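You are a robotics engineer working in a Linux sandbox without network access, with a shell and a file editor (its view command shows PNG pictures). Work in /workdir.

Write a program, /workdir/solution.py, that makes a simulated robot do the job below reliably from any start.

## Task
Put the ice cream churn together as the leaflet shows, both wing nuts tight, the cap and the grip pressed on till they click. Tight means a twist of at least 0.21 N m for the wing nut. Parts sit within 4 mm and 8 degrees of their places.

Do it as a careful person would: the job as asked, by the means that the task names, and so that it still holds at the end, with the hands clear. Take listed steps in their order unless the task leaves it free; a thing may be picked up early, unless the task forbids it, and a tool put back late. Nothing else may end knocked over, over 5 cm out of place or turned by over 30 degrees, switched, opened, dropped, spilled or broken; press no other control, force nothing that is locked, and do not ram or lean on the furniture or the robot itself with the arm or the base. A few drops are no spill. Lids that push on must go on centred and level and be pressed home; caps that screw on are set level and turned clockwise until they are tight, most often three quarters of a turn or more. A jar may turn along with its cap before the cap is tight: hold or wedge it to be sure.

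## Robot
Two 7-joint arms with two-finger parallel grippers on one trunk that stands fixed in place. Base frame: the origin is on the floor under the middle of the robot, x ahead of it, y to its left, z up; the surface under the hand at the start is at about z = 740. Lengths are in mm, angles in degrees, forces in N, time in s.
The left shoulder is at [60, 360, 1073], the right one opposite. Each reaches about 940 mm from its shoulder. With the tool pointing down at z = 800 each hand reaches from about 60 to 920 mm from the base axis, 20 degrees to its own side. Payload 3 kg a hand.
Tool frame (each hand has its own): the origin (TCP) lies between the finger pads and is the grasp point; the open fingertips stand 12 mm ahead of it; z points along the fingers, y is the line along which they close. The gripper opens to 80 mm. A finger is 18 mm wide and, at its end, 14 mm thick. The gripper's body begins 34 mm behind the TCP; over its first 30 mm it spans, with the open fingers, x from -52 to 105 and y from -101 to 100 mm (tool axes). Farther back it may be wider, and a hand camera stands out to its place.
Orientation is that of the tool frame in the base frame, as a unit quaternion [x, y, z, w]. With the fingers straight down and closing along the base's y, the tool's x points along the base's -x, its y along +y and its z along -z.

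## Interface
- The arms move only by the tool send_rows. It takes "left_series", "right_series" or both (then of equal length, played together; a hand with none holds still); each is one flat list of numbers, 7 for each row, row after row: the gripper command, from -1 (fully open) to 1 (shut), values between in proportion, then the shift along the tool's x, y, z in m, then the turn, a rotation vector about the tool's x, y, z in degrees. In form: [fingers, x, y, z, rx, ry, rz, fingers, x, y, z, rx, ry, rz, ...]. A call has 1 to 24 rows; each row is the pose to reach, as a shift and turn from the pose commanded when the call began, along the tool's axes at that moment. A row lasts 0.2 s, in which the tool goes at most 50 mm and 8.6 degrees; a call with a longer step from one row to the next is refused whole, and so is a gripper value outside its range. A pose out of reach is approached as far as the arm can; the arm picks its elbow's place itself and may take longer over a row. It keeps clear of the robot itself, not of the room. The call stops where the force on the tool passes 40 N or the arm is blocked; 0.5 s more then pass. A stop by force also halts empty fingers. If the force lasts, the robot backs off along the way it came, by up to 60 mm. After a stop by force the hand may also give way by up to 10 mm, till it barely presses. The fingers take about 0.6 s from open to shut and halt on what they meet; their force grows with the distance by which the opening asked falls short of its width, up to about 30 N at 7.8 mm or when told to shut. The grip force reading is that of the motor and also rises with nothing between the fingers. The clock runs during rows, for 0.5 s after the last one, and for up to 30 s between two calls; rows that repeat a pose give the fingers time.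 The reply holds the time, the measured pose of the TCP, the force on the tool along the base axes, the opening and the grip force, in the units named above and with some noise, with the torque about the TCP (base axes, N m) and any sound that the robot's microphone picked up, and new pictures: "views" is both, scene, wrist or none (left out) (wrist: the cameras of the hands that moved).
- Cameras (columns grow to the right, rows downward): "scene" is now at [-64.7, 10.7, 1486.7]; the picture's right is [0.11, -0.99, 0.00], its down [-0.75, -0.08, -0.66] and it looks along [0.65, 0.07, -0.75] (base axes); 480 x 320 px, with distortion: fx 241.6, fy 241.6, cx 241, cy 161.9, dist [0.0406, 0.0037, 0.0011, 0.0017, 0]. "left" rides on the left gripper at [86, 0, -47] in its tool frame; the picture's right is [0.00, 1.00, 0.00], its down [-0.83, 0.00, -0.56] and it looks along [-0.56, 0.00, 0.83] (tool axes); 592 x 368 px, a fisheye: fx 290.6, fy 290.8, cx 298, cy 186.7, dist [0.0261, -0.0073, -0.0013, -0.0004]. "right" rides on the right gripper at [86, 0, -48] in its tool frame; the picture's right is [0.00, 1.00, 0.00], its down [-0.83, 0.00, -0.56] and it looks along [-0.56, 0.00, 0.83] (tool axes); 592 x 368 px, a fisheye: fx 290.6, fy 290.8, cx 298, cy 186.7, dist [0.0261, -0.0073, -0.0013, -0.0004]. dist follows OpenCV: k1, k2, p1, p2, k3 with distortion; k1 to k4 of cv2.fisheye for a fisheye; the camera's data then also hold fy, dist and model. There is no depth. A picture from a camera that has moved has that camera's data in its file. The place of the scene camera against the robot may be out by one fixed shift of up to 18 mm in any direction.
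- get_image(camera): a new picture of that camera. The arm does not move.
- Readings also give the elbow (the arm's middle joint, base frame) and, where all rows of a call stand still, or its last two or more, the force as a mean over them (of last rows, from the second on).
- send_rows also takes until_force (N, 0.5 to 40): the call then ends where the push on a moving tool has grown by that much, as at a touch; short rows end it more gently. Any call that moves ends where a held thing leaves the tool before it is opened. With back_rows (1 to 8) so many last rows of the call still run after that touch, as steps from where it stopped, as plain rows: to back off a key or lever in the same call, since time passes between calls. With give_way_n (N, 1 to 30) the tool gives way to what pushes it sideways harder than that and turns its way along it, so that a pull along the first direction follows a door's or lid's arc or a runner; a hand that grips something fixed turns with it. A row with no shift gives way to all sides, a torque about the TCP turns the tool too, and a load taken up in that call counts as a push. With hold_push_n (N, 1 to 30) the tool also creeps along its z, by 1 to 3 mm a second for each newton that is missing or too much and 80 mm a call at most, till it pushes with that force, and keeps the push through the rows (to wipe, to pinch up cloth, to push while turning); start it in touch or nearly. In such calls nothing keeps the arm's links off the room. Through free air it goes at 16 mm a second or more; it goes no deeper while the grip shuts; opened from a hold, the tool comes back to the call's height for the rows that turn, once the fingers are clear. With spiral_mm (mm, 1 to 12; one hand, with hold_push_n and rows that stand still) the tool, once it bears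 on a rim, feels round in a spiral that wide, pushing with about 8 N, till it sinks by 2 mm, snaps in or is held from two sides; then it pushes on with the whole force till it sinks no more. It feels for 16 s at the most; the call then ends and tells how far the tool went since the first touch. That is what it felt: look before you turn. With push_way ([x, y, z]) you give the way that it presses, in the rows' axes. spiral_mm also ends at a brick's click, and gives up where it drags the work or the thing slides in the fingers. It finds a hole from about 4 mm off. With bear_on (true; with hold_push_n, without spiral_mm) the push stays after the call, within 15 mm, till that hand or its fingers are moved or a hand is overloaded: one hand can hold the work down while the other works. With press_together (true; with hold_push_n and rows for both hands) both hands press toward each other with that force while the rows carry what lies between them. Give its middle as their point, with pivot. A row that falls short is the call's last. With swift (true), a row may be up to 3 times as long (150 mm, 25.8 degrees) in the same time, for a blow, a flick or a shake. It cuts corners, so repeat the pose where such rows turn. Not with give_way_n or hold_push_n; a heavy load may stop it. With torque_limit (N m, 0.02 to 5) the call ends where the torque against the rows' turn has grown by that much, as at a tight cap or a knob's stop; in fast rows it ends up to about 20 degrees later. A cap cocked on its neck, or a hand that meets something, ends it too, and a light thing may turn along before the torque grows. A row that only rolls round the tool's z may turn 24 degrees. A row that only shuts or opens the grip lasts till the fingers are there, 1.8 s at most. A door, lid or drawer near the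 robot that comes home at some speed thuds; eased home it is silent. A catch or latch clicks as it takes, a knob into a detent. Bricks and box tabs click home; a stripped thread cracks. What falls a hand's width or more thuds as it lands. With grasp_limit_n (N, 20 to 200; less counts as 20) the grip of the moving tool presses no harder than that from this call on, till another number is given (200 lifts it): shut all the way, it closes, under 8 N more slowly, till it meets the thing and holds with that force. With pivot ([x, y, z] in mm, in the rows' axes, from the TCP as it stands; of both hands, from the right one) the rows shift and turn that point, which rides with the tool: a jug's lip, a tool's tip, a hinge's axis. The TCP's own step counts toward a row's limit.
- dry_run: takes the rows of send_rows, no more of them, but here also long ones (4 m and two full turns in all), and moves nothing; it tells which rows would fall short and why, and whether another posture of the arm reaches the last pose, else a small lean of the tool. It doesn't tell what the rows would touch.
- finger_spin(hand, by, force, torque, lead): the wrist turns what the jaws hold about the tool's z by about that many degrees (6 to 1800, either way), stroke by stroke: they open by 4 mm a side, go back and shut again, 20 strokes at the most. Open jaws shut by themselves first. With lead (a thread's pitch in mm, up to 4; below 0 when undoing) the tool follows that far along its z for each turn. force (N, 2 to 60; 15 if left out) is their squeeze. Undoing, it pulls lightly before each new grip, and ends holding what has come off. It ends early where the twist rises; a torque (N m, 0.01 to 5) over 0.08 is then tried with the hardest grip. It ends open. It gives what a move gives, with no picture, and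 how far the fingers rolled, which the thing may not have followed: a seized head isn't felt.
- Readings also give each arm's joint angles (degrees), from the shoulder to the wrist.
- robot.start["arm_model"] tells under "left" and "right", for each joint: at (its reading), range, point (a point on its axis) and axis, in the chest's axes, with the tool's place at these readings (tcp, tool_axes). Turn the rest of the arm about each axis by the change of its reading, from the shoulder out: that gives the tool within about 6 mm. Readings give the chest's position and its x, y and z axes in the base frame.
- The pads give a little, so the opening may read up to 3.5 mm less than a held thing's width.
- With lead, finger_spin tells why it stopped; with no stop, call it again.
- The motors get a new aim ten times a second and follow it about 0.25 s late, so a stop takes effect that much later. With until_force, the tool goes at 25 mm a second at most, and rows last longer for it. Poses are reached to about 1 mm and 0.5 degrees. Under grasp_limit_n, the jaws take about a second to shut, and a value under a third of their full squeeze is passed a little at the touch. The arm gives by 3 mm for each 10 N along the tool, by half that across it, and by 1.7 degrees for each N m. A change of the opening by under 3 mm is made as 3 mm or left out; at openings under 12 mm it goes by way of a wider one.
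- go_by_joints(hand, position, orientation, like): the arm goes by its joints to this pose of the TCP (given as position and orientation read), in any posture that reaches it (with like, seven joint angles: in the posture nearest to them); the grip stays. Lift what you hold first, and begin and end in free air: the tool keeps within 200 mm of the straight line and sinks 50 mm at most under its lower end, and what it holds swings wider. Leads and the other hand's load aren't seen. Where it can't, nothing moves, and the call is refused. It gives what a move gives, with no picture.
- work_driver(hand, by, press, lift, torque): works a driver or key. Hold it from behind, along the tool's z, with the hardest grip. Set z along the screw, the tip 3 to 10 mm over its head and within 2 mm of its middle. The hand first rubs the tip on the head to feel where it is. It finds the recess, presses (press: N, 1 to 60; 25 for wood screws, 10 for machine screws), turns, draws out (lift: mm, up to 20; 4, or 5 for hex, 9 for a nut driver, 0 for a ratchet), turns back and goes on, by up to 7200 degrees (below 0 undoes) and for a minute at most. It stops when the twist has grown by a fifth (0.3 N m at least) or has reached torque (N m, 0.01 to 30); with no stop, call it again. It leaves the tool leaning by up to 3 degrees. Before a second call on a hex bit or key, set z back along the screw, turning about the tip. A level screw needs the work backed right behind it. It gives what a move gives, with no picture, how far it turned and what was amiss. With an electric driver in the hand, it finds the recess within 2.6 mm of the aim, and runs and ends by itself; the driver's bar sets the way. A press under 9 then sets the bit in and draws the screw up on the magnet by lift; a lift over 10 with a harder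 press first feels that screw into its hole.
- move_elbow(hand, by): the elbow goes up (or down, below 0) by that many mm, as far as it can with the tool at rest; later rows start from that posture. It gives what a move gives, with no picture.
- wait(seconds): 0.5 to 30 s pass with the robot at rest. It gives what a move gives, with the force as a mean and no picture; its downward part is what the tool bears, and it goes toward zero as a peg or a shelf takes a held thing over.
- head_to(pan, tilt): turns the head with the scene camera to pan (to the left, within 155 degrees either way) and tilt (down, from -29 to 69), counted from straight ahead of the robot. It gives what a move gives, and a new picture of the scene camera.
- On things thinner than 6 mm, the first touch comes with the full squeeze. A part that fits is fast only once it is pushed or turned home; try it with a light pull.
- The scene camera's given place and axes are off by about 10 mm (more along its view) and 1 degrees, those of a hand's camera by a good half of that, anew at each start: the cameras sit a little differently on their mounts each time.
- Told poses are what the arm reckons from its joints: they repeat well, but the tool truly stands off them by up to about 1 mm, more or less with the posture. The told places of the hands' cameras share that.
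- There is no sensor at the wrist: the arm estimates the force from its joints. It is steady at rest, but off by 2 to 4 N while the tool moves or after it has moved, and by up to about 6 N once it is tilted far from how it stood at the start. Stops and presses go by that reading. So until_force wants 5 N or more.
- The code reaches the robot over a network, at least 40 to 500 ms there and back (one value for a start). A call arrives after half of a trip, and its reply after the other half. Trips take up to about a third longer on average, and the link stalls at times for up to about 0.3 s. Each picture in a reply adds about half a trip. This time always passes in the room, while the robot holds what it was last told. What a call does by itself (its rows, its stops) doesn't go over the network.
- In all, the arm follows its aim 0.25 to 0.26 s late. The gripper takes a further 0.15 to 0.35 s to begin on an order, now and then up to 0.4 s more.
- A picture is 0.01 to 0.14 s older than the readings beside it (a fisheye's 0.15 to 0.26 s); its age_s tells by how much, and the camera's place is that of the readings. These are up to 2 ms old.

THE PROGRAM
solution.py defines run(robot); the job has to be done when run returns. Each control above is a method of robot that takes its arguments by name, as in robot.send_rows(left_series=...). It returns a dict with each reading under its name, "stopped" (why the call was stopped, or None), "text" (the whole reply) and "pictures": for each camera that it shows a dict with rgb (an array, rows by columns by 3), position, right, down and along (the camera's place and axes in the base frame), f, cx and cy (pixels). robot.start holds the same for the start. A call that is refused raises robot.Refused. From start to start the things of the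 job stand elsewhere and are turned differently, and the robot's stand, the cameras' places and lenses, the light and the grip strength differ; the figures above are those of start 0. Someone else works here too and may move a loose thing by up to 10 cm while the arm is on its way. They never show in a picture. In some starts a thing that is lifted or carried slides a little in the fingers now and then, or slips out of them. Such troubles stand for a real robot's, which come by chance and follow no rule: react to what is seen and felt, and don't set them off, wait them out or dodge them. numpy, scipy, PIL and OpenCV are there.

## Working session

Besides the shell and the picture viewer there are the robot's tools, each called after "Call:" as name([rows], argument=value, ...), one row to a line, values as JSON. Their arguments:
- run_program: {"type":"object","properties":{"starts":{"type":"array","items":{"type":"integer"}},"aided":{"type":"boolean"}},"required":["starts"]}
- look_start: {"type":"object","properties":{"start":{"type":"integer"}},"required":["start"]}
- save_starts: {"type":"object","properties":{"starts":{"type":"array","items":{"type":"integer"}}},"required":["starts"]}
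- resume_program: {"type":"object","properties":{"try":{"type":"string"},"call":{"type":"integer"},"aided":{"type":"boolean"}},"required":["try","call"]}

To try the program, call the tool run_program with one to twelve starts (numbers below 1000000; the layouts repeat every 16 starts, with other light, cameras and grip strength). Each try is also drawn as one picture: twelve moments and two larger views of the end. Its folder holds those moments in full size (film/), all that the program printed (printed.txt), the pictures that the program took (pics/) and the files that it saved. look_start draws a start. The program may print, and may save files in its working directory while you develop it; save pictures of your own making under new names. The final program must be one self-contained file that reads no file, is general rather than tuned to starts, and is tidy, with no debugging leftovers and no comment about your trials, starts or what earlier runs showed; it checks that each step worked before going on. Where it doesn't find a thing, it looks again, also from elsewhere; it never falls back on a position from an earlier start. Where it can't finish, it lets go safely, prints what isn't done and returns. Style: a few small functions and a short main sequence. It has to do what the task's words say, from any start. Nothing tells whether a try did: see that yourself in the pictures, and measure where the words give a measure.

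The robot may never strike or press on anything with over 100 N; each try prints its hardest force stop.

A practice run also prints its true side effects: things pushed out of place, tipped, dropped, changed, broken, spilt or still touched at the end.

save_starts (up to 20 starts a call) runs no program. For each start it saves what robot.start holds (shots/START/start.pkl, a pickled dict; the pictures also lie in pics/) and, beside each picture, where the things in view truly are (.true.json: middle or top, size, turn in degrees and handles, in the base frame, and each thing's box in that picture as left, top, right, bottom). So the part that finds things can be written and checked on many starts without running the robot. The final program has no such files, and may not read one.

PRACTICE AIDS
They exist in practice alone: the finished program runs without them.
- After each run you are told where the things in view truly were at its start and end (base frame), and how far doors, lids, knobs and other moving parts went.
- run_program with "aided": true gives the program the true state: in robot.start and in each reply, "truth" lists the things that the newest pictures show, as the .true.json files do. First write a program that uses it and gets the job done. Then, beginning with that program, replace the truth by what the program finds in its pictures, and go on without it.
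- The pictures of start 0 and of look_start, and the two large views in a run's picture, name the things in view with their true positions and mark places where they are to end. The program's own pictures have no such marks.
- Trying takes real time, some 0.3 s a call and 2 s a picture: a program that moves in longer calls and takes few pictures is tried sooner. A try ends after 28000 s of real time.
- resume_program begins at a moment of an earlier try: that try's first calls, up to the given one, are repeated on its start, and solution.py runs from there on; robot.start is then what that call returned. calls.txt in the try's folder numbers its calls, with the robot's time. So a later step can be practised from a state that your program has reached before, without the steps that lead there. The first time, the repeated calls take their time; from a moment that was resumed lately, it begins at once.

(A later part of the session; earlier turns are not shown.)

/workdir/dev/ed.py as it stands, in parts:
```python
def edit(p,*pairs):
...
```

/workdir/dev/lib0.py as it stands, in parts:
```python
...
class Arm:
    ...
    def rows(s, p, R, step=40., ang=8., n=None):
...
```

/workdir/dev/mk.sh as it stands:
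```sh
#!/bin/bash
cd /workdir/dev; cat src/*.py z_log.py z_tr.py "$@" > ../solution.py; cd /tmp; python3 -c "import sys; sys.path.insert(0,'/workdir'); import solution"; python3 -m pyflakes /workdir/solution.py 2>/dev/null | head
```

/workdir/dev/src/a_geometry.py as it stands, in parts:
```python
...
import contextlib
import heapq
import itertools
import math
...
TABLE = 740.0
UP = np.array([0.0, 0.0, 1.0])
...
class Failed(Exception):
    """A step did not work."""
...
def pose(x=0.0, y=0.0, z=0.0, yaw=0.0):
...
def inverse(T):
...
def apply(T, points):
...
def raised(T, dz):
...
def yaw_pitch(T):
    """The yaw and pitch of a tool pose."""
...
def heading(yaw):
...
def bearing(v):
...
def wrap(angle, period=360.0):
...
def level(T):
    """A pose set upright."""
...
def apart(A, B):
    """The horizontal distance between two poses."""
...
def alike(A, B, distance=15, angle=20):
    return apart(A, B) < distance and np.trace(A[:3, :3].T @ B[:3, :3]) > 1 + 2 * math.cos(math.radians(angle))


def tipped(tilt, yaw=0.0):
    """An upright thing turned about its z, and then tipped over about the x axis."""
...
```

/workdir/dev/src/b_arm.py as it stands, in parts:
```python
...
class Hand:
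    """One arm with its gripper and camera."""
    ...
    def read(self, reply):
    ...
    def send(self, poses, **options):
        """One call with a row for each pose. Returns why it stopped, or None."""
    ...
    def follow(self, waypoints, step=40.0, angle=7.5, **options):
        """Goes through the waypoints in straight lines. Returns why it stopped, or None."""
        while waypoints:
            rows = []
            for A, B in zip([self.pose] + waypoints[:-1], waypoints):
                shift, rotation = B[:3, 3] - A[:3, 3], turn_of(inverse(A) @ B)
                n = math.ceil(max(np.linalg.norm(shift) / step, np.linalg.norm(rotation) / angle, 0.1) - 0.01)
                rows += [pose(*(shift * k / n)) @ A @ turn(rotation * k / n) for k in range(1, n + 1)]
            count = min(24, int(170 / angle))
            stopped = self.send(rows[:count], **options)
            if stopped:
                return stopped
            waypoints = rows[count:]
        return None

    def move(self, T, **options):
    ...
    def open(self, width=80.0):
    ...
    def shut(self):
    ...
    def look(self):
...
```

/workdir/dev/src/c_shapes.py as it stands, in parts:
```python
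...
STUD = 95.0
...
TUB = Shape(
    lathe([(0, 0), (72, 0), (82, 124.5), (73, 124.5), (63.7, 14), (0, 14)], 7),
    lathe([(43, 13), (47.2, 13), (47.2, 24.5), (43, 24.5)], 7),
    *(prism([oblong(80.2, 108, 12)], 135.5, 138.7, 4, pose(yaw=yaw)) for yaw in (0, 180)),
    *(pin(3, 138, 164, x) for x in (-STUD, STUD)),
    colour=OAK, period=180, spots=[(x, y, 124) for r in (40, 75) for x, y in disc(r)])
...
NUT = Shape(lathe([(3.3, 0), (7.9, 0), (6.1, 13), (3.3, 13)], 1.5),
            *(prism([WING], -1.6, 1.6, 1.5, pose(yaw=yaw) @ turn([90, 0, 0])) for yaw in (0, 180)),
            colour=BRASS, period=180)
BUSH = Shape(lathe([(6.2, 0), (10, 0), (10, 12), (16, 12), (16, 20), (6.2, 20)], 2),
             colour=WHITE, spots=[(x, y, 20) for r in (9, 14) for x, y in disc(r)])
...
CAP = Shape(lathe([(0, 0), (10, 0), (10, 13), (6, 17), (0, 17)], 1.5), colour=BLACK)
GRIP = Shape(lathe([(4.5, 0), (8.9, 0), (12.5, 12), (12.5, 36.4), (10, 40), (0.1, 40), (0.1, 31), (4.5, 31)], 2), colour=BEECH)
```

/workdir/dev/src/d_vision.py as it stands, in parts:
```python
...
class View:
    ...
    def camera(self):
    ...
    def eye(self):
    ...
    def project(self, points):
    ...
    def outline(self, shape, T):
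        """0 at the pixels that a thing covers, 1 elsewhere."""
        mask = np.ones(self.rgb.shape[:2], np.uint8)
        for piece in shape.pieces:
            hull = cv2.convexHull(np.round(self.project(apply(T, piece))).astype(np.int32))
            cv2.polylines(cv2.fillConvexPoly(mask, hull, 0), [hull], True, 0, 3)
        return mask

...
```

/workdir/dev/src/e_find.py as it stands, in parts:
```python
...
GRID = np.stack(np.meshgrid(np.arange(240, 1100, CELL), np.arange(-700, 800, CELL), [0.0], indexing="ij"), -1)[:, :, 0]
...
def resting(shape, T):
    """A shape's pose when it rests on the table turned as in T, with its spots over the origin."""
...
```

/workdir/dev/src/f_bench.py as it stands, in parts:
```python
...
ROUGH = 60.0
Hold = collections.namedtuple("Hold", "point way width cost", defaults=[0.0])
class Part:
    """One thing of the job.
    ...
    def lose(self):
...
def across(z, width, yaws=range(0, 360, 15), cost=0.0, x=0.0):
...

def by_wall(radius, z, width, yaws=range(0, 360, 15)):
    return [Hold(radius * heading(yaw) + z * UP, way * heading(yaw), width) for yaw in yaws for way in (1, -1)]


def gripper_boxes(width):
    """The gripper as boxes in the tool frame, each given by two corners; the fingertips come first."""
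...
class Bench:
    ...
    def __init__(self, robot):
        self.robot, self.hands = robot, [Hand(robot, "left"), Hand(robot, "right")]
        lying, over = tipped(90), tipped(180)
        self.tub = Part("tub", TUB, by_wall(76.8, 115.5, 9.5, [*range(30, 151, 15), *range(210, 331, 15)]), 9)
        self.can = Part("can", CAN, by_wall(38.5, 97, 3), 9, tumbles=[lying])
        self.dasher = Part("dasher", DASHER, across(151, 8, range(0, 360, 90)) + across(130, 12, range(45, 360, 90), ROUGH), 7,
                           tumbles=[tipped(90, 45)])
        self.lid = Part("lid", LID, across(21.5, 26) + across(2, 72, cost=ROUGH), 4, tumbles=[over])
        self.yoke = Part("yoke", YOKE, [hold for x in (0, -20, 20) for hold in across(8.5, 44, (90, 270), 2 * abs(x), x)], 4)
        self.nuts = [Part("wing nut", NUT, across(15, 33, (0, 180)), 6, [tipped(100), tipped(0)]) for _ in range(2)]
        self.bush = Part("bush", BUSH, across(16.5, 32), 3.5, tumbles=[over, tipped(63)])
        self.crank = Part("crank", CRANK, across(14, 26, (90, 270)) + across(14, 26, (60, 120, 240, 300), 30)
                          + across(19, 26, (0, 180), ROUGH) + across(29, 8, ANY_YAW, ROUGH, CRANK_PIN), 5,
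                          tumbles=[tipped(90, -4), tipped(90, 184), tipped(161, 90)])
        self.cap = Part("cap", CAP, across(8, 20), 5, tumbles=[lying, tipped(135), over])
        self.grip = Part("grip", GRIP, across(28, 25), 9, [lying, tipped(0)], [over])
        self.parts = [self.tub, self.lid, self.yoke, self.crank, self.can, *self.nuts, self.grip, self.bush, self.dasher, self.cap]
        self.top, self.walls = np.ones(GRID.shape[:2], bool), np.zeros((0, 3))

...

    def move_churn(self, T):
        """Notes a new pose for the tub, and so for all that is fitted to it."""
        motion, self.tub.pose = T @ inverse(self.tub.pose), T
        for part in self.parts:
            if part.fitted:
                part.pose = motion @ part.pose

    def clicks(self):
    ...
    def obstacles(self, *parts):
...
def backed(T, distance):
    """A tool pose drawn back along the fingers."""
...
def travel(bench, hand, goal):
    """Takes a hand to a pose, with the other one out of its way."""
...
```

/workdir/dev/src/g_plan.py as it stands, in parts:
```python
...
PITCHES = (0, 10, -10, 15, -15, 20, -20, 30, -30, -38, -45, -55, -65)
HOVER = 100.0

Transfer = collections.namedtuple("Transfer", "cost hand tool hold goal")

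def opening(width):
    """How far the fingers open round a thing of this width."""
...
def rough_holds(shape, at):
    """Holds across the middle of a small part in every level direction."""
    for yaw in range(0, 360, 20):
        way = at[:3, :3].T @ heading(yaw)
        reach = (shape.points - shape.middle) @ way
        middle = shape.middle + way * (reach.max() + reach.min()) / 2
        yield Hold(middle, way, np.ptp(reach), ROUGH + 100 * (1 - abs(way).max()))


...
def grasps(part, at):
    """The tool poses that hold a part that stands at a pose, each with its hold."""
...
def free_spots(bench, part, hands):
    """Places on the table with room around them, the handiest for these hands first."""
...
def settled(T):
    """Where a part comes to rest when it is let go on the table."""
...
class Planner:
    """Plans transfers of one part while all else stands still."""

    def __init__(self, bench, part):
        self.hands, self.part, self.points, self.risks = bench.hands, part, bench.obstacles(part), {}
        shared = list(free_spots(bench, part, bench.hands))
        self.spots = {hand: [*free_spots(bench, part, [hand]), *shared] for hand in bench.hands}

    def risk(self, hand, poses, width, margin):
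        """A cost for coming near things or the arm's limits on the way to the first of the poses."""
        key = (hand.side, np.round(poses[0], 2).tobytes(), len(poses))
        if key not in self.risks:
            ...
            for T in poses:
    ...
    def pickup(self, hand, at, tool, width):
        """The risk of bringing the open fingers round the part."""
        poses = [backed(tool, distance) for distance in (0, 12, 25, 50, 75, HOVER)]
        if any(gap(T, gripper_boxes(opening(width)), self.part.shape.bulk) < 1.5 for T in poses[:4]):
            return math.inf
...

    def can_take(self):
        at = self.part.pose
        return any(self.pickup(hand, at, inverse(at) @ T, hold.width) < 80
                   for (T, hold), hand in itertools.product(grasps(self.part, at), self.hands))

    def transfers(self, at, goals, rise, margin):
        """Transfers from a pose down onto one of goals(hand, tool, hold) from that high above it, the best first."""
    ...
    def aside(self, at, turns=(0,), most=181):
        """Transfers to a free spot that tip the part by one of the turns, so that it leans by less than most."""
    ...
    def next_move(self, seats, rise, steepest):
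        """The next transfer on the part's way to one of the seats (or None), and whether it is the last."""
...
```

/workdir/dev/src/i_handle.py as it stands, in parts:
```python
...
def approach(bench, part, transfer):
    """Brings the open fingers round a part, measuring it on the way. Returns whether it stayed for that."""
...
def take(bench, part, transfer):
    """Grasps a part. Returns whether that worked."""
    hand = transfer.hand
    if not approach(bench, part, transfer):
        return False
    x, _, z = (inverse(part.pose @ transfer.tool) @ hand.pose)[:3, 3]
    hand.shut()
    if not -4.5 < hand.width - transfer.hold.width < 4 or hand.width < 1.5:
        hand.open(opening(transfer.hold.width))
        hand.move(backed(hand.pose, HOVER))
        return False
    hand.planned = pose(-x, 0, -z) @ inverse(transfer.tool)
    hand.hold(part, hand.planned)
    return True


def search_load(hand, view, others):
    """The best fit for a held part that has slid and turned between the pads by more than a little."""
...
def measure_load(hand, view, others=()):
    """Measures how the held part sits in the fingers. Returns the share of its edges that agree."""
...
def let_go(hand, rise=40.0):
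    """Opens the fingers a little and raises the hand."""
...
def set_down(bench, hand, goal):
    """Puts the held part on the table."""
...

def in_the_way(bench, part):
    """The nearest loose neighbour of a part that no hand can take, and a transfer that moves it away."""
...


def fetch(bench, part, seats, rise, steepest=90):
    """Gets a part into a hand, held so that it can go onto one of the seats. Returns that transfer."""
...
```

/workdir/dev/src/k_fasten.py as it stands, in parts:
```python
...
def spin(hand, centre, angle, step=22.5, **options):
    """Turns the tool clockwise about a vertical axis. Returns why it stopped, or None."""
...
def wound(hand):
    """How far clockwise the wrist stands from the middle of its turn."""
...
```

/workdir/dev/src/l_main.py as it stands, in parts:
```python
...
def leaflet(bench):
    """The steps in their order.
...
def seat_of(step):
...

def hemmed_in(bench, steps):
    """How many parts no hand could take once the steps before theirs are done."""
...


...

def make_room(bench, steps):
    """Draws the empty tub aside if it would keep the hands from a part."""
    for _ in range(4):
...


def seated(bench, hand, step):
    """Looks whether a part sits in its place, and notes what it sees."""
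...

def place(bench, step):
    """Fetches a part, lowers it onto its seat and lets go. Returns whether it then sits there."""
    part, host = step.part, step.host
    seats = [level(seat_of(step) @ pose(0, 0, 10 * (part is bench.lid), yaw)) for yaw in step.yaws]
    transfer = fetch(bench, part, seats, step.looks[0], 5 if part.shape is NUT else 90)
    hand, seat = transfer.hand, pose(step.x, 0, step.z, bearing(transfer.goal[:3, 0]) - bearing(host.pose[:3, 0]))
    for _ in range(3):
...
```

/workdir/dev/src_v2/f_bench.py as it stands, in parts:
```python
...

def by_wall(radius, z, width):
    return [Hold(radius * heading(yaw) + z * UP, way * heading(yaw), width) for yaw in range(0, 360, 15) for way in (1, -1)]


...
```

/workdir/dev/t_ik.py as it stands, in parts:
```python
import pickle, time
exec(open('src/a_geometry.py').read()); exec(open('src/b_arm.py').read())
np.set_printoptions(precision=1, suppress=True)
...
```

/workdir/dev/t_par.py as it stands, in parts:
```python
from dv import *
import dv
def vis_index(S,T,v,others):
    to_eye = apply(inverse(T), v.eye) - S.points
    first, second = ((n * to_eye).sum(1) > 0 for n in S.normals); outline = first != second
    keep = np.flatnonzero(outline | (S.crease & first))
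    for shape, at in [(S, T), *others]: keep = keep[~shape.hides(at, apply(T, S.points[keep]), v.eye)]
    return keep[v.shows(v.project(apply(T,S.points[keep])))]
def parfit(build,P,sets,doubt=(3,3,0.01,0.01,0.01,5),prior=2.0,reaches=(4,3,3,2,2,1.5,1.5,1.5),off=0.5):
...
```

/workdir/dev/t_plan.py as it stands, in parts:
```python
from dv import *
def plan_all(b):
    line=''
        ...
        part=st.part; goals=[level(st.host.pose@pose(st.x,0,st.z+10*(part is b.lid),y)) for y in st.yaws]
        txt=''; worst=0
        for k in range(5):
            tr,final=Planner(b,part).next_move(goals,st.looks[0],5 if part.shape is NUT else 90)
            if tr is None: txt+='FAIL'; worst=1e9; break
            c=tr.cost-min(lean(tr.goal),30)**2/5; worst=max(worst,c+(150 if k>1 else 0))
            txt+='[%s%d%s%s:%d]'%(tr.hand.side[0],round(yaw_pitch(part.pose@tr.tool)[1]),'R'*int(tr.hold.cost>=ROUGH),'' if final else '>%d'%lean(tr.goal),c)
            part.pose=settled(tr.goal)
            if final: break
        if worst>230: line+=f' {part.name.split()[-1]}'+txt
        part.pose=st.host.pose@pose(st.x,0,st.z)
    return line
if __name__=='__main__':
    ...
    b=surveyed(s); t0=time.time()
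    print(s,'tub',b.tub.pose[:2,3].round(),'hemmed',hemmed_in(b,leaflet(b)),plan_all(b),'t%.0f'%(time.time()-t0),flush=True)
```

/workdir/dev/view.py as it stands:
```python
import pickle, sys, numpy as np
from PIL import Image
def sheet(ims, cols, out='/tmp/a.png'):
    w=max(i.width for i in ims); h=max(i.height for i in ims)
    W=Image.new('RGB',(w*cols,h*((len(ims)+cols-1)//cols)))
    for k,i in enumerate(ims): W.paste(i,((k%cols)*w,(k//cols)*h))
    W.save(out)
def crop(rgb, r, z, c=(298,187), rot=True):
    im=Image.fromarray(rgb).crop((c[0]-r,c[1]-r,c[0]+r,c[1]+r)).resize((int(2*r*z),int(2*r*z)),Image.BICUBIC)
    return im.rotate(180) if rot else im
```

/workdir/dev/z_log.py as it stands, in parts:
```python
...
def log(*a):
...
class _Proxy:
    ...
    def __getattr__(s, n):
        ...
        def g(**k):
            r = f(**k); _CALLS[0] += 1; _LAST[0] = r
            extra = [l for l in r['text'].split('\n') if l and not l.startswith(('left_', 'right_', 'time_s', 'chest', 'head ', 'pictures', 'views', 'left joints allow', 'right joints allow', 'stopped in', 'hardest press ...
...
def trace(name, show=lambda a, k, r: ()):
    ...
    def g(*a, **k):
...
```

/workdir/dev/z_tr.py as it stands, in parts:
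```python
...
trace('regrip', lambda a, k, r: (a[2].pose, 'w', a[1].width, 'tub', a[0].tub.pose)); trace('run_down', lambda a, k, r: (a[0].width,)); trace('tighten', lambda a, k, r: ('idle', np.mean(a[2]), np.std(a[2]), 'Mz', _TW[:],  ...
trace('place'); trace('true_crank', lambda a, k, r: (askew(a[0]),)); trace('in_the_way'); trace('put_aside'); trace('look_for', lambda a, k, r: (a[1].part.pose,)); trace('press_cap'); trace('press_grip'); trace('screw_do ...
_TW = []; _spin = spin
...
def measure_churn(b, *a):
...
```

```bash
cd /workdir/dev; rm -rf src_v3; cp -r src src_v3; python3 - <<'E'
from ed import edit
edit('src/d_vision.py','''        for piece in shape.pieces:
            hull = cv2.convexHull(np.round(self.project(apply(T, piece))).astype(np.int32))
            cv2.polylines(cv2.fillConvexPoly(mask, hull, 0), [hull], True, 0, 3)
''','''        for points in (apply(T, piece) for piece in shape.pieces):
            ahead = points[(points - self.eye) @ self.camera[:3, 2] > 0]
            if len(ahead):
                hull = cv2.convexHull(np.round(self.project(ahead)).astype(np.int32))
                cv2.polylines(cv2.fillConvexPoly(mask, hull, 0), [hull], True, 0, 3)
''')
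edit('src/f_bench.py','''def by_wall(radius, z, width, yaws=range(0, 360, 15)):
    return [Hold(radius * heading(yaw) + z * UP, way * heading(yaw), width) for yaw in yaws for way in (1, -1)]
''','''def by_wall(radius, z, width):
    return [Hold(radius * heading(yaw) + z * UP, way * heading(yaw), width) for yaw in range(0, 360, 15) for way in (1, -1)]
''','''        self.tub = Part("tub", TUB, by_wall(76.8, 115.5, 9.5, [*range(30, 151, 15), *range(210, 331, 15)]), 9)
''','''        brackets = [across(z, 24, (90, 270), cost, x) for x in (-100, 100) for z, cost in ((130.5, 0), (141, 60))]
        self.tub = Part("tub", TUB, sum(brackets, []), 9)
''','''    def move_churn(self, T):
        """Notes a new pose for the tub, and so for all that is fitted to it."""
        motion, self.tub.pose = T @ inverse(self.tub.pose), T
        for part in self.parts:
            if part.fitted:
                part.pose = motion @ part.pose
''','''    def churn(self):
        """The tub and all that is fitted to it."""
        return [self.tub, *(part for part in self.parts if part.fitted)]

    def move_churn(self, T):
        """Notes a new pose for the tub, and so for all that is fitted to it."""
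        motion = T @ inverse(self.tub.pose)
        for part in self.churn():
            part.pose = motion @ part.pose
''')
edit('src/g_plan.py','''HOVER = 100.0
''','''HOVER = 100.0
FAIR = 80.0
''','''    """Holds across the middle of a small part in every level direction."""
    for yaw in range(0, 360, 20):
        way = at[:3, :3].T @ heading(yaw)
        reach = (shape.points - shape.middle) @ way
        middle = shape.middle + way * (reach.max() + reach.min()) / 2
        yield Hold(middle, way, np.ptp(reach), ROUGH + 100 * (1 - abs(way).max()))
''','''    """Holds on a small lying part, in each level direction in which its outermost points face each other."""
    for yaw in range(0, 360, 15):
        way = at[:3, :3].T @ heading(bearing(at[:3, 2]) + yaw)
        reach = shape.points @ way
        near, far = (shape.points[abs(reach - end) < 1.5].mean(0) for end in (reach.min(), reach.max()))
        skew = np.linalg.norm(np.cross(far - near, way))
        if skew < 9:
            yield Hold((near + far) / 2, way, np.ptp(reach), ROUGH + 5 * skew)
''','''    """Plans transfers of one part while all else stands still."""

    def __init__(self, bench, part):
        self.hands, self.part, self.points, self.risks = bench.hands, part, bench.obstacles(part), {}
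        shared = list(free_spots(bench, part, bench.hands))
        self.spots = {hand: [*free_spots(bench, part, [hand]), *shared] for hand in bench.hands}
''','''    """Plans transfers of one part, or of the tub with all that is on it, while all else stands still."""

    def __init__(self, bench, part, ignored=()):
        moving = bench.churn() if part is bench.tub else [part]
        self.bench, self.hands, self.part, self.risks = bench, bench.hands, part, {}
        self.bulk = np.concatenate([apply(inverse(part.pose) @ other.pose, other.shape.bulk) for other in moving])
        self.points = bench.obstacles(*moving, *ignored)

    @functools.cached_property
    def spots(self):
        shared = list(free_spots(self.bench, self.part, self.hands))
        return {hand: [*free_spots(self.bench, self.part, [hand]), *shared] for hand in self.hands}
''','''gripper_boxes(opening(width)), self.part.shape.bulk) < 1.5''','''gripper_boxes(opening(width)), self.bulk) < 1.5''',
'''    def can_take(self):
        at = self.part.pose
        return any(self.pickup(hand, at, inverse(at) @ T, hold.width) < 80
                   for (T, hold), hand in itertools.product(grasps(self.part, at), self.hands))
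''','''    def least_risk(self):
        """The risk of the best way to take the part where it is, or of the first that is fair."""
        at, least = self.part.pose, math.inf
        for (T, hold), hand in itertools.product(grasps(self.part, at), self.hands):
            least = min(least, self.pickup(hand, at, inverse(at) @ T, hold.width))
            if least < FAIR:
                break
        return least
''')
edit('src/a_geometry.py','import heapq\n','import functools\nimport heapq\n')
s=open('src/i_handle.py').read()
s=s[:s.index('def in_the_way')].rstrip()+'\n\n\n'
open('src/i_handle.py','w').write(s)
edit('src/i_handle.py','''    """Grasps a part. Returns whether that worked."""
    hand = transfer.hand
    if not approach(bench, part, transfer):
        return False
''','''    """Grasps a part and lifts it a little. Returns whether that worked."""
    hand, hold, tool = transfer.hand, transfer.hold, part.pose @ transfer.tool
    if not approach(bench, part, transfer):
        part.misses.append(tool)
        return False
''','''    if not -4.5 < hand.width - transfer.hold.width < 4 or hand.width < 1.5:
        hand.open(opening(transfer.hold.width))
        hand.move(backed(hand.pose, HOVER))
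        return False
''','''    if not max(hold.width - 4.5 if hold.cost < ROUGH else 0.45 * hold.width, 1.5) < hand.width < hold.width + 4:
        hand.open(opening(hold.width))
        hand.move(backed(hand.pose, HOVER))
        part.misses.append(tool)
        return False
''','''    hand.hold(part, hand.planned)
    return True
''','''    hand.hold(part, hand.planned)
    hand.move(raised(hand.pose, 15), step=5)
    measure_load(hand, hand.look())
    return True
''')
s=open('src/l_main.py').read()
a,b=s.index('def hemmed_in'),s.index('def seated')
s=s[:a]+'''def fetch(bench, step):
    """Gets a part into a hand, held so that it can go onto its seat. Returns that transfer."""
    part = step.part
    for _ in range(14):
        if make_room(bench, part):
            continue
        seats = [level(seat_of(step) @ pose(0, 0, 10 * (part is bench.lid), yaw)) for yaw in step.yaws]
        transfer, last = Planner(bench, part).next_move(seats, step.looks[0], 5 if part.shape is NUT else 90)
        if transfer is None:
            break
        if take(bench, part, transfer):
            if last:
                return transfer
            set_down(bench, transfer.hand, transfer.goal)
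    part.lose()
    raise Failed(f"the {part.name} could not be taken")


'''+s[b:]
open('src/l_main.py','w').write(s)
edit('src/l_main.py','''    part, host = step.part, step.host
    seats = [level(seat_of(step) @ pose(0, 0, 10 * (part is bench.lid), yaw)) for yaw in step.yaws]
    transfer = fetch(bench, part, seats, step.looks[0], 5 if part.shape is NUT else 90)
''','''    part, host, transfer = step.part, step.host, fetch(bench, step)
''','''        make_room(bench, steps)
''','')
open('src/k_room.py','w').write('''# ---------------------------------------------------------------- making room

def drags(bench):
    """The places that the churn can be dragged to with both studs in easy reach, the nearest first."""
    home, points = bench.tub.pose, bench.obstacles(*bench.churn())
    shoulders = [hand.chain.shoulder[:2] for hand in bench.hands]
    cells = GRID[::8, ::8][cv2.erode(bench.top.astype(np.uint8), np.ones((41, 41)))[::8, ::8] > 0]

    def room(T):
        return cdist(apply(T, TUB.bulk[::5]), points).min()

    for T in sorted((pose(x, y, TABLE, bearing(home[:3, 0])) for x, y, _ in cells), key=lambda T: apart(T, home)):
        studs = apply(T, [[STUD, 0, 0], [-STUD, 0, 0]])
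        if 30 < apart(T, home) < 260 and T[0, 3] > 450 and cdist(studs[:, :2], shoulders).min(1).max() < 730:
            if all(room(home + share * (T - home)) > min(room(home), 25) for share in (0.2, 0.4, 0.6, 0.8, 1)):
                yield T


def roomier_place(bench, part, ignored, wanted):
    """The transfer for the shortest drag of the churn after which a part can be taken with that little risk, or None."""
    home, planner = bench.tub.pose, Planner(bench, bench.tub)
    for T in drags(bench):
        bench.move_churn(T)
        risk = Planner(bench, part, ignored).least_risk()
        bench.move_churn(home)
        transfer = risk < wanted and next(planner.transfers(home, lambda *grasp: iter([T]), 60, 4.0), None)
        if transfer:
            return transfer
    return None


def drag_churn(bench, transfer):
    """Drags the churn by a bracket. It goes a little too far and back, so that it stands flat when it is let go."""
    hand = transfer.hand
    hand.fingers = 1 - opening(transfer.hold.width) / 40
    travel(bench, hand, backed(bench.tub.pose @ transfer.tool, 60))
    measure_churn(bench, [hand.look()])
    if not hand.move(bench.tub.pose @ transfer.tool, until_force=8):
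        hand.shut()
        shift = (transfer.goal - bench.tub.pose)[:3, 3] * [1, 1, 0]
        hand.follow([pose(*shift * (1 + past / np.linalg.norm(shift))) @ hand.pose for past in (8, 0)], step=5)
        bench.move_churn(settled(hand.pose @ inverse(transfer.tool)))
    let_go(hand, 60)
    measure_churn(bench, [hand.look()])


def make_room(bench, part):
    """Moves the churn or a loose part if it keeps the hands from this part. Returns whether it tried that."""
    loose = [other for other in bench.parts if other not in (part, *bench.churn()) and other.pose is not None]

    def risk(*ignored):
        return Planner(bench, part, ignored).least_risk()

    wanted = max(risk(*loose, *bench.churn()) + 30, FAIR)
    if risk() <= wanted:
        return False
    if risk(*loose) > wanted:
        transfer = roomier_place(bench, part, loose, wanted)
        if transfer:
            drag_churn(bench, transfer)
            return True
    near = [other for other in loose if apart(other.pose, part.pose) < 150 + other.shape.radius]
    for other in sorted(near, key=lambda other: (risk(other), apart(other.pose, part.pose))):
        transfer = risk(*near) < risk() - 30 and next(Planner(bench, other).aside(other.pose), None)
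        if transfer:
            if take(bench, other, transfer):
                set_down(bench, transfer.hand, transfer.goal)
            return True
    return False


''')
edit('z_tr.py',"trace('in_the_way'); ","trace('drag_churn', lambda a, k, r: (a[0].tub.pose,)); ","trace('make_room', lambda a, k, r: (a[0].tub.pose,)); ","")
open('z_tr.py','a').write('''_shut = Hand.shut
def _shut2(h): _shut(h); log('shut', h.width)
Hand.shut = _shut2
_mr = make_room
def make_room(b, p):
    t = _time.time(); r = _mr(b, p)
    if r or _time.time() - t > 10: log('make_room', p, '->', r, 'real %.0f' % (_time.time() - t))
    return r
''')
edit('t_plan.py','''        txt=''; worst=0
''','''        txt=''; worst=0
        for k in range(3):
            t=time.time(); moved[:]=[]
            if not make_room(b,part): break
            line+=f' ROOM({part.name} {moved} t{time.time()-t:.0f})'; worst=999
        goals=[level(st.host.pose@pose(st.x,0,st.z+10*(part is b.lid),y)) for y in st.yaws]
''','''        part.pose=st.host.pose@pose(st.x,0,st.z)
''','''        part.pose=st.host.pose@pose(st.x,0,st.z); part.fitted=True
''',"'hemmed',hemmed_in(b,leaflet(b)),","",'''def plan_all''','''import dv
moved=[]; cur=[]
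def _drag(b,tr): moved.append(('churn',tr.hand.side,round(yaw_pitch(b.tub.pose@tr.tool)[1]),tr.hold.point.tolist(),(tr.goal-b.tub.pose)[:2,3].round().tolist(),round(tr.cost))); b.move_churn(tr.goal)
def _take(b,p,tr): cur[:]=[p]; return True
def _set(b,h,g): moved.append((cur[0].name,g[:2,3].round().tolist())); cur[0].pose=settled(g)
dv.drag_churn,dv.take,dv.set_down=_drag,_take,_set
def plan_all''')
E
./mk.sh; python3 - <<'E'
from dv import *
for S,T in ((NUT,tipped(100)),(GRIP,tipped(90)),(BUSH,tipped(63)),(CAP,tipped(135)),(BUSH,tipped(180))):
    at=resting(S,T); print([(round(wrap(bearing(at[:3,:3]@h.way),180)),round(h.width),round(h.cost-60),round(apply(at,h.point)[2]-740)) for h in list(rough_holds(S,at))[:12] if True])
E
./par.sh t_plan.py 3 9
```

```text
[(-90, 21, 7, 4), (-60, 28, 43, 6), (-45, 30, 29, 6), (-30, 31, 35, 6), (-15, 32, 13, 6), (0, 33, 0, 6), (15, 32, 13, 6), (30, 31, 35, 6), (45, 30, 29, 6), (60, 28, 42, 6), (-90, 21, 7, 4), (-60, 28, 43, 6)]
[(-90, 40, 0, 12), (-75, 44, 26, 12), (-60, 44, 17, 12), (0, 25, 0, 12), (60, 44, 18, 12), (75, 44, 24, 12), (-90, 40, 0, 12), (-75, 44, 26, 12), (-60, 44, 17, 12), (0, 25, 1, 12), (60, 44, 18, 12), (75, 44, 24, 12)]
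[(-60, 32, 34, 12), (-45, 33, 4, 12), (-30, 32, 6, 14), (-15, 33, 12, 16), (0, 32, 0, 16), (15, 33, 12, 16), (30, 32, 6, 14), (45, 33, 4, 12), (60, 32, 34, 12), (-60, 32, 34, 12), (-45, 33, 4, 12), (-30, 32, 6, 14)]
[(-90, 23, 9, 10), (-75, 23, 7, 10), (-60, 24, 2, 11), (-45, 24, 11, 11), (-30, 23, 20, 11), (-15, 22, 25, 11), (0, 20, 0, 11), (15, 22, 25, 11), (30, 23, 20, 11), (45, 24, 11, 11), (60, 24, 2, 11), (75, 23, 7, 10)]
[(-90, 32, 0, 4), (-75, 32, 3, 4), (-60, 32, 3, 4), (-45, 32, 2, 4), (-30, 32, 1, 4), (-15, 32, 1, 4), (0, 32, 0, 4), (15, 32, 1, 4), (30, 32, 1, 4), (45, 32, 2, 4), (60, 32, 3, 4), (75, 32, 3, 4)]
3 tub [714. 212.]  ROOM(wing nut [('churn', 'left', 0, [100.0, 0.0, 130.5], [6.0, 80.0], 12)] t68) nut[l-45R>100:301][l30>20:147][l0:11] t108
9 tub [649. 117.]  nut[r30R>100:263][r30>19:225][r0:30] ROOM(bush [('churn', 'left', 0, [-100, 0, 141], [-25.0, 79.0], 68)] t26) bush[l-20:170] t100
```

Call:
run_program(starts=[51,57,67,73])

```text
start 51: the program crashed; ended at 341 s after 156 calls; force stops 0; side effects: none; picture: runs/043_start51/film.png
truly, at the start (base frame, mm): churn tub middle [715.0, 212.0, 822.0], turned -85.0 degrees; cream can middle [914.0, 255.0, 792.0], turned 168.0 degrees; churn dasher middle [795.0, 524.0, 824.0], turned -131.0 degrees; can lid middle [597.0, 453.0, 752.0], turned -2.0 degrees; churn yoke middle [571.0, -283.0, 746.0], turned -103.0 degrees; bearing bush middle [807.0, 385.0, 750.0], turned 95.0 degrees; churn crank middle [602.0, -90.0, 759.0], turned -58.0 degrees; wing nut middle [871.0, 73.0, 746.0], turned -127.0 degrees; wing nut middle [591.0, 96.0, 746.0], turned 73.0 degrees; shaft cap middle [877.0, -294.0, 748.0], turned 47.0 degrees; crank grip middle [705.0, -204.0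, 752.0], turned 143.0 degrees
truly, at the end (base frame, mm): churn tub middle [715.0, 212.0, 822.0], turned -85.0 degrees; cream can middle [714.0, 212.0, 806.0], turned 58.0 degrees; churn dasher middle [714.0, 212.0, 842.0], turned -85.0 degrees; can lid middle [714.0, 213.0, 865.0], turned -28.0 degrees; churn yoke middle [715.0, 213.0, 886.0], turned -85.0 degrees; bearing bush middle [807.0, 385.0, 750.0], turned 95.0 degrees; churn crank middle [602.0, -90.0, 759.0], turned -58.0 degrees; wing nut middle [871.0, 73.0, 746.0], turned -127.0 degrees; wing nut middle [591.0, 96.0, 746.0], turned 73.0 degrees; shaft cap middle [877.0, -294.0, 748.0], turned 47.0 degrees; crank grip middle [705.0, -204.0, 752.0], turned 143.0 degrees; leaflet middle [1076.0, 115.0, 873.0], turned -90.0 degrees
Traceback (most recent call last):
  File "solution.py", line 1918, in run
    install(bench, steps[0])
    ~~~~~~~^^^^^^^^^^^^^^^^^
  File "solution.py", line 2009, in install
    def install(b, step): _install(b, step); checkpoint(b, step.part.name.split()[-1] + str(b.parts.index(step.part)))
                          ~~~~~~~~^^^^^^^^^
  File "solution.py", line 1895, in install
    if step.part.fitted or place(bench, step):
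                           ~~~~~^^^^^^^^^^^^^
  File "solution.py", line 1983, in g
    try: r = f(*a, **k)
             ~^^^^^^^^^
  File "solution.py", line 1844, in place
    part, host, transfer = step.part, step.host, fetch(bench, step)
                                                 ~~~~~^^^^^^^^^^^^^
  File "solution.py", line 1812, in fetch
    if make_room(bench, part):
       ~~~~~~~~~^^^^^^^^^^^^^
  File "solution.py", line 2026, in make_room
    t = _time.time(); r = _mr(b, p)
                          ~~~^^^^^^
  File "solution.py", line 1768, in make_room
    drag_churn(bench, transfer)
    ~~~~~~~~~~^^^^^^^^^^^^^^^^^
  File "solution.py", line 1983, in g
    try: r = f(*a, **k)
             ~^^^^^^^^^
  File "solution.py", line 1744, in drag_churn
    travel(bench, hand, backed(bench.tub.pose @ transfer.tool, 60))
    ~~~~~~^^^^^^^^^^^^^^^^^^^^^^^^^^^^^^^^^^^^^^^^^^^^^^^^^^^^^^^^^
  File "solution.py", line 958, in travel
    travel_alone(bench, hand, goal)
    ~~~~~~~~~~~~^^^^^^^^^^^^^^^^^^^
  File "solution.py", line 963, in travel_alone
    stopped = hand.follow(route(hand, goal, bench.obstacles()), step=20 if hand.load else 40)
                          ~~~~~^^^^^^^^^^^^^^^^^^^^^^^^^^^^^^^
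  File "solution.py", line 928, in route
    math.degrees(math.asin(T[2, 1]))] for T in (hand.pose, goal)])
                 ~~~~~~~~~^^^^^^^^^
ValueError: math domain error

start 57: the simulator could not run this start; take another

start 67: the program did not end by itself; ended at 26169 s after 16461 calls; force stops 0; side effects: none; picture: runs/043_start67/film.png
truly, at the start (base frame, mm): churn tub middle [715.0, 212.0, 822.0], turned -85.0 degrees; cream can middle [914.0, 255.0, 792.0], turned 168.0 degrees; churn dasher middle [795.0, 525.0, 824.0], turned -131.0 degrees; can lid middle [596.0, 454.0, 752.0], turned -2.0 degrees; churn yoke middle [571.0, -283.0, 746.0], turned -103.0 degrees; bearing bush middle [807.0, 386.0, 750.0], turned 95.0 degrees; churn crank middle [602.0, -89.0, 759.0], turned -58.0 degrees; wing nut middle [871.0, 74.0, 746.0], turned -127.0 degrees; wing nut middle [591.0, 96.0, 746.0], turned 73.0 degrees; shaft cap middle [877.0, -293.0, 748.0], turned 47.0 degrees; crank grip middle [705.0, -203.0, 752.0], turned 143.0 degrees
truly, at the end (base frame, mm): churn tub middle [715.0, 212.0, 822.0], turned -85.0 degrees; cream can middle [715.0, 212.0, 806.0], turned -66.0 degrees; churn dasher middle [714.0, 213.0, 842.0], turned -85.0 degrees; can lid middle [714.0, 212.0, 865.0], turned -27.0 degrees; churn yoke middle [715.0, 212.0, 886.0], turned 95.0 degrees; bearing bush middle [807.0, 386.0, 750.0], turned 95.0 degrees; churn crank middle [602.0, -89.0, 759.0], turned -58.0 degrees; wing nut middle [871.0, 74.0, 746.0], turned -127.0 degrees; wing nut middle [591.0, 96.0, 746.0], turned 73.0 degrees; shaft cap middle [877.0, -293.0, 748.0], turned 47.0 degrees; crank grip middle [705.0, -203.0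, 752.0], turned 143.0 degrees; leaflet middle [1076.0, 115.0, 873.0], turned -90.0 degrees

start 73: the program ran to its end; ended at 810 s after 350 calls; force stops 0; side effects: none; picture: runs/043_start73/film.png
truly, at the start (base frame, mm): churn tub middle [650.0, 118.0, 822.0], turned 174.0 degrees; cream can middle [802.0, 343.0, 792.0], turned 148.0 degrees; churn dasher middle [749.0, 546.0, 824.0], turned 98.0 degrees; can lid middle [493.0, 422.0, 752.0], turned 53.0 degrees; churn yoke middle [457.0, -1.0, 746.0], turned 109.0 degrees; bearing bush middle [849.0, 134.0, 750.0], turned -8.0 degrees; churn crank middle [699.0, -128.0, 759.0], turned -20.0 degrees; wing nut middle [747.0, -40.0, 746.0], turned 147.0 degrees; wing nut middle [840.0, 0.0, 746.0], turned 84.0 degrees; shaft cap middle [776.0, -223.0, 748.0], turned -24.0 degrees; crank grip middle [604.0, -215.0, 752.0], turned -100.0 degrees
truly, at the end (base frame, mm): churn tub middle [650.0, 118.0, 822.0], turned 174.0 degrees; cream can middle [651.0, 118.0, 806.0], turned 108.0 degrees; churn dasher middle [650.0, 118.0, 842.0], turned 83.0 degrees; can lid middle [650.0, 118.0, 865.0], turned 10.0 degrees; churn yoke middle [650.0, 118.0, 886.0], turned 173.0 degrees; bearing bush middle [849.0, 134.0, 750.0], turned -8.0 degrees; churn crank middle [699.0, -128.0, 759.0], turned -20.0 degrees; wing nut middle [747.0, -40.0, 746.0], turned 147.0 degrees; wing nut middle [601.0, -29.0, 750.0], turned 144.0 degrees; shaft cap middle [776.0, -223.0, 748.0], turned -24.0 degrees; crank grip middle [604.0, -215.0, 752.0], turned -100.0 degrees
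Stopped: the churn is not where it was. Not done: wing nut, wing nut, bush, crank, cap, grip
```

```bash
cd /workdir/dev; ls ../runs | tail -5; du -sh ../runs/043_*; df -h /workdir | tail -1; tail -5 ../runs/043_start67/log.txt | cut -c1-250; grep -v '   >' ../runs/043_start67/log.txt | tail -3 | cut -c1-200; grep -v '   >' ../runs/043_start73/log.txt | sed -n '/CHECKPOINT yoke/,$p' | head -24 | cut -c1-170; grep -n -A8 'def move_churn' src/f_bench.py
```

```text
042_start51
043_start51
043_start57
043_start67
043_start73
36M	../runs/043_start51
340M	../runs/043_start57
48M	../runs/043_start67
72M	../runs/043_start73
/dev/vda        252G  5.5G   76G   7% /
26158 #16456 v61    > send_rows  left hand out of reach, approached as far as the arm can: row 1 (row 1: the arm is stretched; short by 39.0 mm and 0.0 degrees) F [-0.2 -2.4 -6.6] z 954.10
26160 #16457 v61    > send_rows  left hand out of reach, approached as far as the arm can: row 1 (row 1: the arm is stretched; short by 39.0 mm and 0.0 degrees) F [-0.2 -2.3 -6.7] z 954.10
26162 #16458 v61    > send_rows  left hand out of reach, approached as far as the arm can: row 1 (row 1: the arm is stretched; short by 39.0 mm and 0.0 degrees) F [-0.2 -2.4 -6.6] z 954.10
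26164 #16459 v61    > send_rows  left hand out of reach, approached as far as the arm can: row 1 (row 1: the arm is stretched; short by 39.0 mm and 0.0 degrees) F [-0.3 -2.4 -6.6] z 954.10
26165 #16460 v61    > send_rows  left hand out of reach, approached as far as the arm can: row 1 (row 1: the arm is stretched; short by 39.0 mm and 0.0 degrees) F [-0.3 -2.5 -6.6] z 954.10
437 #176 v61 place -> True
437 #176 v61 CHECKPOINT yoke2 real 501
437 #176 v61 roomier_place wing nut -> Tr(left yp[-85.   0.] w24 goal<688.0 164.0 740.0 y-84.9 l0.0>) c11
403 #180 v66 CHECKPOINT yoke2 real 455
403 #180 v66 plan wing nut <829.3 0.2 747.4 y83.2 l100.0> (Tr(right yp[120.  30.] w28 goal<429.9 -11.9 748.2 y150.0 l100.0>) c453 False)
428 #184 v67 find_again wing nut -> True <830.2 1.6 747.1 y84.1 l100.0>
435 #188 v69 approach wing nut -> True <830.0 1.0 747.6 y84.7 l100.0>
437 #189 v69 shut 18.90
439 #191 v70 measure_load right -> 0.49 [13.42, 7.82, 0.23, -102.29, 39.88, -5.89]
439 #191 v70 take wing nut -> True w 18.90
450 #194 v71 measure_load right -> 0.67 [10.46, 8.99, 2.73, -92.45, 25.73, 11.4]
457 #198 v71 set_down right -> None
457 #198 v71 plan wing nut <429.9 -11.9 748.2 y150.0 l100.0> (Tr(left yp[ 90. -50.] w33 goal<765.8 358.5 742.7 y-0.0 l20.0>) c304 False)
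491 #202 v72 find_again wing nut -> True <427.3 -8.5 747.9 y142.6 l100.0>
499 #206 v74 approach wing nut -> True <427.6 -8.4 748.2 y142.9 l100.0>
500 #207 v74 shut 31.60
502 #209 v75 measure_load left -> 0.87 [-8.13, -0.12, 13.26, -54.36, -54.35, 78.08]
502 #209 v75 take wing nut -> True w 31.60
506 #210 v75 set_down FAILED the wing nut slipped out of the fingers
506 #210 v75 place FAILED the wing nut slipped out of the fingers
513 #213 v77 churn MOVED <649.7 118.5 740.6 y172.9 l0.0> <647.0 118.8 743.4 y173.0 l0.0>
513 #213 v77 seated left -> False
535 #223 v81 find -> None
535 #223 v81 look_for -> None <443.1 44.0 739.7 y111.1 l0.0>
535 #223 v81 plan wing nut <443.1 44.0 739.7 y111.1 l0.0> (Tr(right yp[53. -0.] w33 goal<558.9 129.6 895.3 y143.0 l0.0>) c54 True)
542 #225 v82 find_again wing nut -> True <443.7 43.2 739.4 y112.2 l0.0>
550 #229 v84 approach wing nut -> True <443.5 42.8 740.5 y112.1 l0.0>
99:    def move_churn(self, T):
100-        """Notes a new pose for the tub, and so for all that is fitted to it."""
101-        motion = T @ inverse(self.tub.pose)
102-        for part in self.churn():
103-            part.pose = motion @ part.pose
104-
105-    def clicks(self):
106-        """How many snap fits were heard to take, less those heard to spring off."""
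107-        return sum(hand.clicks for hand in self.hands)
```

```bash
cd /workdir/dev; sed -n '/roomier_place/,$p' ../runs/043_start67/log.txt | head -6 | cut -c1-330; grep -v '   >' ../runs/043_start57/log.txt | tail -3 | cut -c1-200; tail -1 ../runs/043_start57/log.txt | cut -c1-200; python3 - <<'E'
from dv import *
for run in ('043_start67','043_start73'):
    fs=sorted(glob.glob(f'/workdir/runs/{run}/v*.pkl'))
    print(run,[(f[-7:-4],'%.0e'%abs(T[:3,:3].T@T[:3,:3]-np.eye(3)).max()) for f in fs[20::8] for T in [pickle.load(open(f,'rb'))['state']['parts'][0][0]]])
E
```

```text
437 #176 v61 roomier_place wing nut -> Tr(left yp[-85.   0.] w24 goal<688.0 164.0 740.0 y-84.9 l0.0>) c11
437 #177 v61    > send_rows  left hand out of reach, approached as far as the arm can: row 6 (row 6: the arm is stretched; short by 19.0 mm and 0.0 degrees) F [ 0.4  0.2 -0.6] z 953.30
470 #178 v61    > send_rows  left hand out of reach, approached as far as the arm can: row 1 (row 1: the arm is stretched; short by 40.0 mm and 0.0 degrees) F [-0.1 -0.4 -0.5] z 954.00
472 #179 v61    > send_rows  left hand out of reach, approached as far as the arm can: row 1 (row 1: the arm is stretched; short by 40.0 mm and 0.0 degrees) F [-0.2 -0.5 -0.3] z 954.00
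473 #180 v61    > send_rows  left hand out of reach, approached as far as the arm can: row 1 (row 1: the arm is stretched; short by 38.0 mm and 0.0 degrees) F [-0.2 -0.6 -0.3] z 954.10
475 #181 v61    > send_rows  left hand out of reach, approached as far as the arm can: row 1 (row 1: the arm is stretched; short by 39.0 mm and 0.0 degrees) F [-0.2 -0.6 -0.3] z 954.10
589 #222 v77 look_for FAILED the wing nut was not found
592 #224 v79 seated FAILED the churn is not where it was
592 #224 v79 look_for FAILED the churn is not where it was
36048 #36330 v79    > send_rows  left hand out of reach, approached as far as the arm can: row 1 (row 1: the arm is stretched; short by 39.0 mm and 0.0 degrees) F [ 0.  -1.2 -0.3] z 1527.70
043_start67 [('020', '2e-14'), ('028', '7e-13'), ('036', '6e-09'), ('044', '1e-06'), ('052', '7e-06'), ('060', '2e-03')]
043_start73 [('020', '8e-15'), ('028', '3e-13'), ('036', '2e-09'), ('044', '1e-08'), ('052', '8e-08'), ('060', '2e-05'), ('068', '2e-02'), ('076', '2e-02'), ('084', '1e-01'), ('092', '6e-01'), ('100', '6e-01'), ('108', '6e-01'), ('116', '6e-01'), ('124', '6e-01')]
```

```bash
cd /workdir/dev; rm -f ../runs/043_start57/log.txt ../runs/043_start67/log.txt; python3 - <<'E'
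from ed import edit
edit('src/f_bench.py','''        motion = T @ inverse(self.tub.pose)
        for part in self.churn():
            part.pose = motion @ part.pose
''','''        motion, self.tub.pose = T @ inverse(self.tub.pose), T
        for part in self.churn()[1:]:
            part.pose = motion @ part.pose
''')
edit('src/b_arm.py','''            stopped = self.send(rows[:count], **options)
            if stopped:
                return stopped
            waypoints = rows[count:]
''','''            stopped, waypoints = self.send(rows[:count], **options), rows[count:]
            if stopped or (waypoints and not alike(self.pose, rows[count - 1], 15, 10)):
                return stopped
''')
edit('src/a_geometry.py','''    return apart(A, B) < distance and np.trace(A[:3, :3].T @ B[:3, :3]) > 1 + 2 * math.cos(math.radians(angle))
''','''    """Whether two poses differ by less than this."""
    near = np.linalg.norm(A[:3, 3] - B[:3, 3]) < distance
    return near and np.trace(A[:3, :3].T @ B[:3, :3]) > 1 + 2 * math.cos(math.radians(angle))
''')
edit('z_log.py','''            r = f(**k); _CALLS[0] += 1;''','''            if _CALLS[0] > 2200 or _time.time() - _T0 > 5000: raise RuntimeError('watchdog')
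            r = f(**k); _CALLS[0] += 1;''')
E
grep -n 'while ' src/*.py; grep -n 'alike(' src/*.py; sed -n '/def follow/,/return None/p' src/b_arm.py
```

```text
src/b_arm.py:126:        while waypoints:
src/e_find.py:27:    while len(found) < count and heat.max() > least:
src/g_plan.py:71:    """Plans transfers of one part, or of the tub with all that is on it, while all else stands still."""
src/g_plan.py:127:        while queue:
src/k_fasten.py:54:    while wound(hand) < 100:
src/k_fasten.py:67:    while wound(hand) < 105:
src/l_main.py:138:        while steps:
src/a_geometry.py:100:def alike(A, B, distance=15, angle=20):
src/b_arm.py:134:            if stopped or (waypoints and not alike(self.pose, rows[count - 1], 15, 10)):
src/g_plan.py:105:        missed = sum(alike(at @ tool, T) for T in self.part.misses)
src/g_plan.py:168:            if not any(alike(self.part.shape.aligned(T, other), other) for other in tried):
src/i_handle.py:20:    return alike(part.pose, before, 8, 8)
    def follow(self, waypoints, step=40.0, angle=7.5, **options):
        """Goes through the waypoints in straight lines. Returns why it stopped, or None."""
        while waypoints:
            rows = []
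            for A, B in zip([self.pose] + waypoints[:-1], waypoints):
                shift, rotation = B[:3, 3] - A[:3, 3], turn_of(inverse(A) @ B)
                n = math.ceil(max(np.linalg.norm(shift) / step, np.linalg.norm(rotation) / angle, 0.1) - 0.01)
                rows += [pose(*(shift * k / n)) @ A @ turn(rotation * k / n) for k in range(1, n + 1)]
            count = min(24, int(170 / angle))
            stopped, waypoints = self.send(rows[:count], **options), rows[count:]
            if stopped or (waypoints and not alike(self.pose, rows[count - 1], 15, 10)):
                return stopped
        return None
```

```bash
cd /workdir/dev; python3 - <<'E'
from ed import edit
edit('src/b_arm.py','''        while waypoints:
            rows = []
''','''        for _ in range(15):
            rows = []
''','''            if stopped or (waypoints and not alike(self.pose, rows[count - 1], 15, 10)):
                return stopped
        return None
''','''            if stopped or not waypoints:
                return stopped
        return "the arm keeps falling short"
''')
edit('src/a_geometry.py','''    near = np.linalg.norm(A[:3, 3] - B[:3, 3]) < distance
    return near and np.trace''','''    return apart(A, B) < distance and np.trace''')
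edit('src/k_fasten.py','''    while wound(hand) < 100:
        before = hand.pose
        stopped = spin(hand, nut.pose[:3, 3], min(106 - wound(hand), 92), torque_limit=0.35, **options)
''','''    for count in range(math.ceil((100 - wound(hand)) / 90), 0, -1):
        before = hand.pose
        stopped = spin(hand, nut.pose[:3, 3], (106 - wound(hand)) / count, torque_limit=0.35, **options)
''','''    while wound(hand) < 105:
        spin''','''    for _ in range(math.ceil((105 - wound(hand)) / 4)):
        spin''')
E
grep -n 'follow(\[\]\|follow(' src/*.py | cut -c1-140; ./mk.sh; sed -n '/def spin/,/^def wound/p' src/k_fasten.py
```

```text
src/b_arm.py:124:    def follow(self, waypoints, step=40.0, angle=7.5, **options):
src/b_arm.py:139:        return self.follow([T], **options)
src/f_bench.py:170:        stopped = hand.follow(route(hand, goal, bench.obstacles()), step=20 if hand.load else 40)
src/k_fasten.py:48:    hand.follow([tool_at(*nut.pose[:2, 3], nut.pose[2, 3] + 20, yaw)])
src/k_room.py:41:        hand.follow([pose(*shift * (1 + past / np.linalg.norm(shift))) @ hand.pose for past in (8, 0)], step=5)
def spin(hand, centre, angle, step=22.5, **options):
    """Turns the tool clockwise about a vertical axis. Returns why it stopped, or None."""
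    count = max(math.ceil(abs(angle) / step), 1)
    return hand.send([about(centre, pose(yaw=-angle * (k + 1) / count)) @ hand.pose for k in range(count)], **options)


def wound(hand):
```

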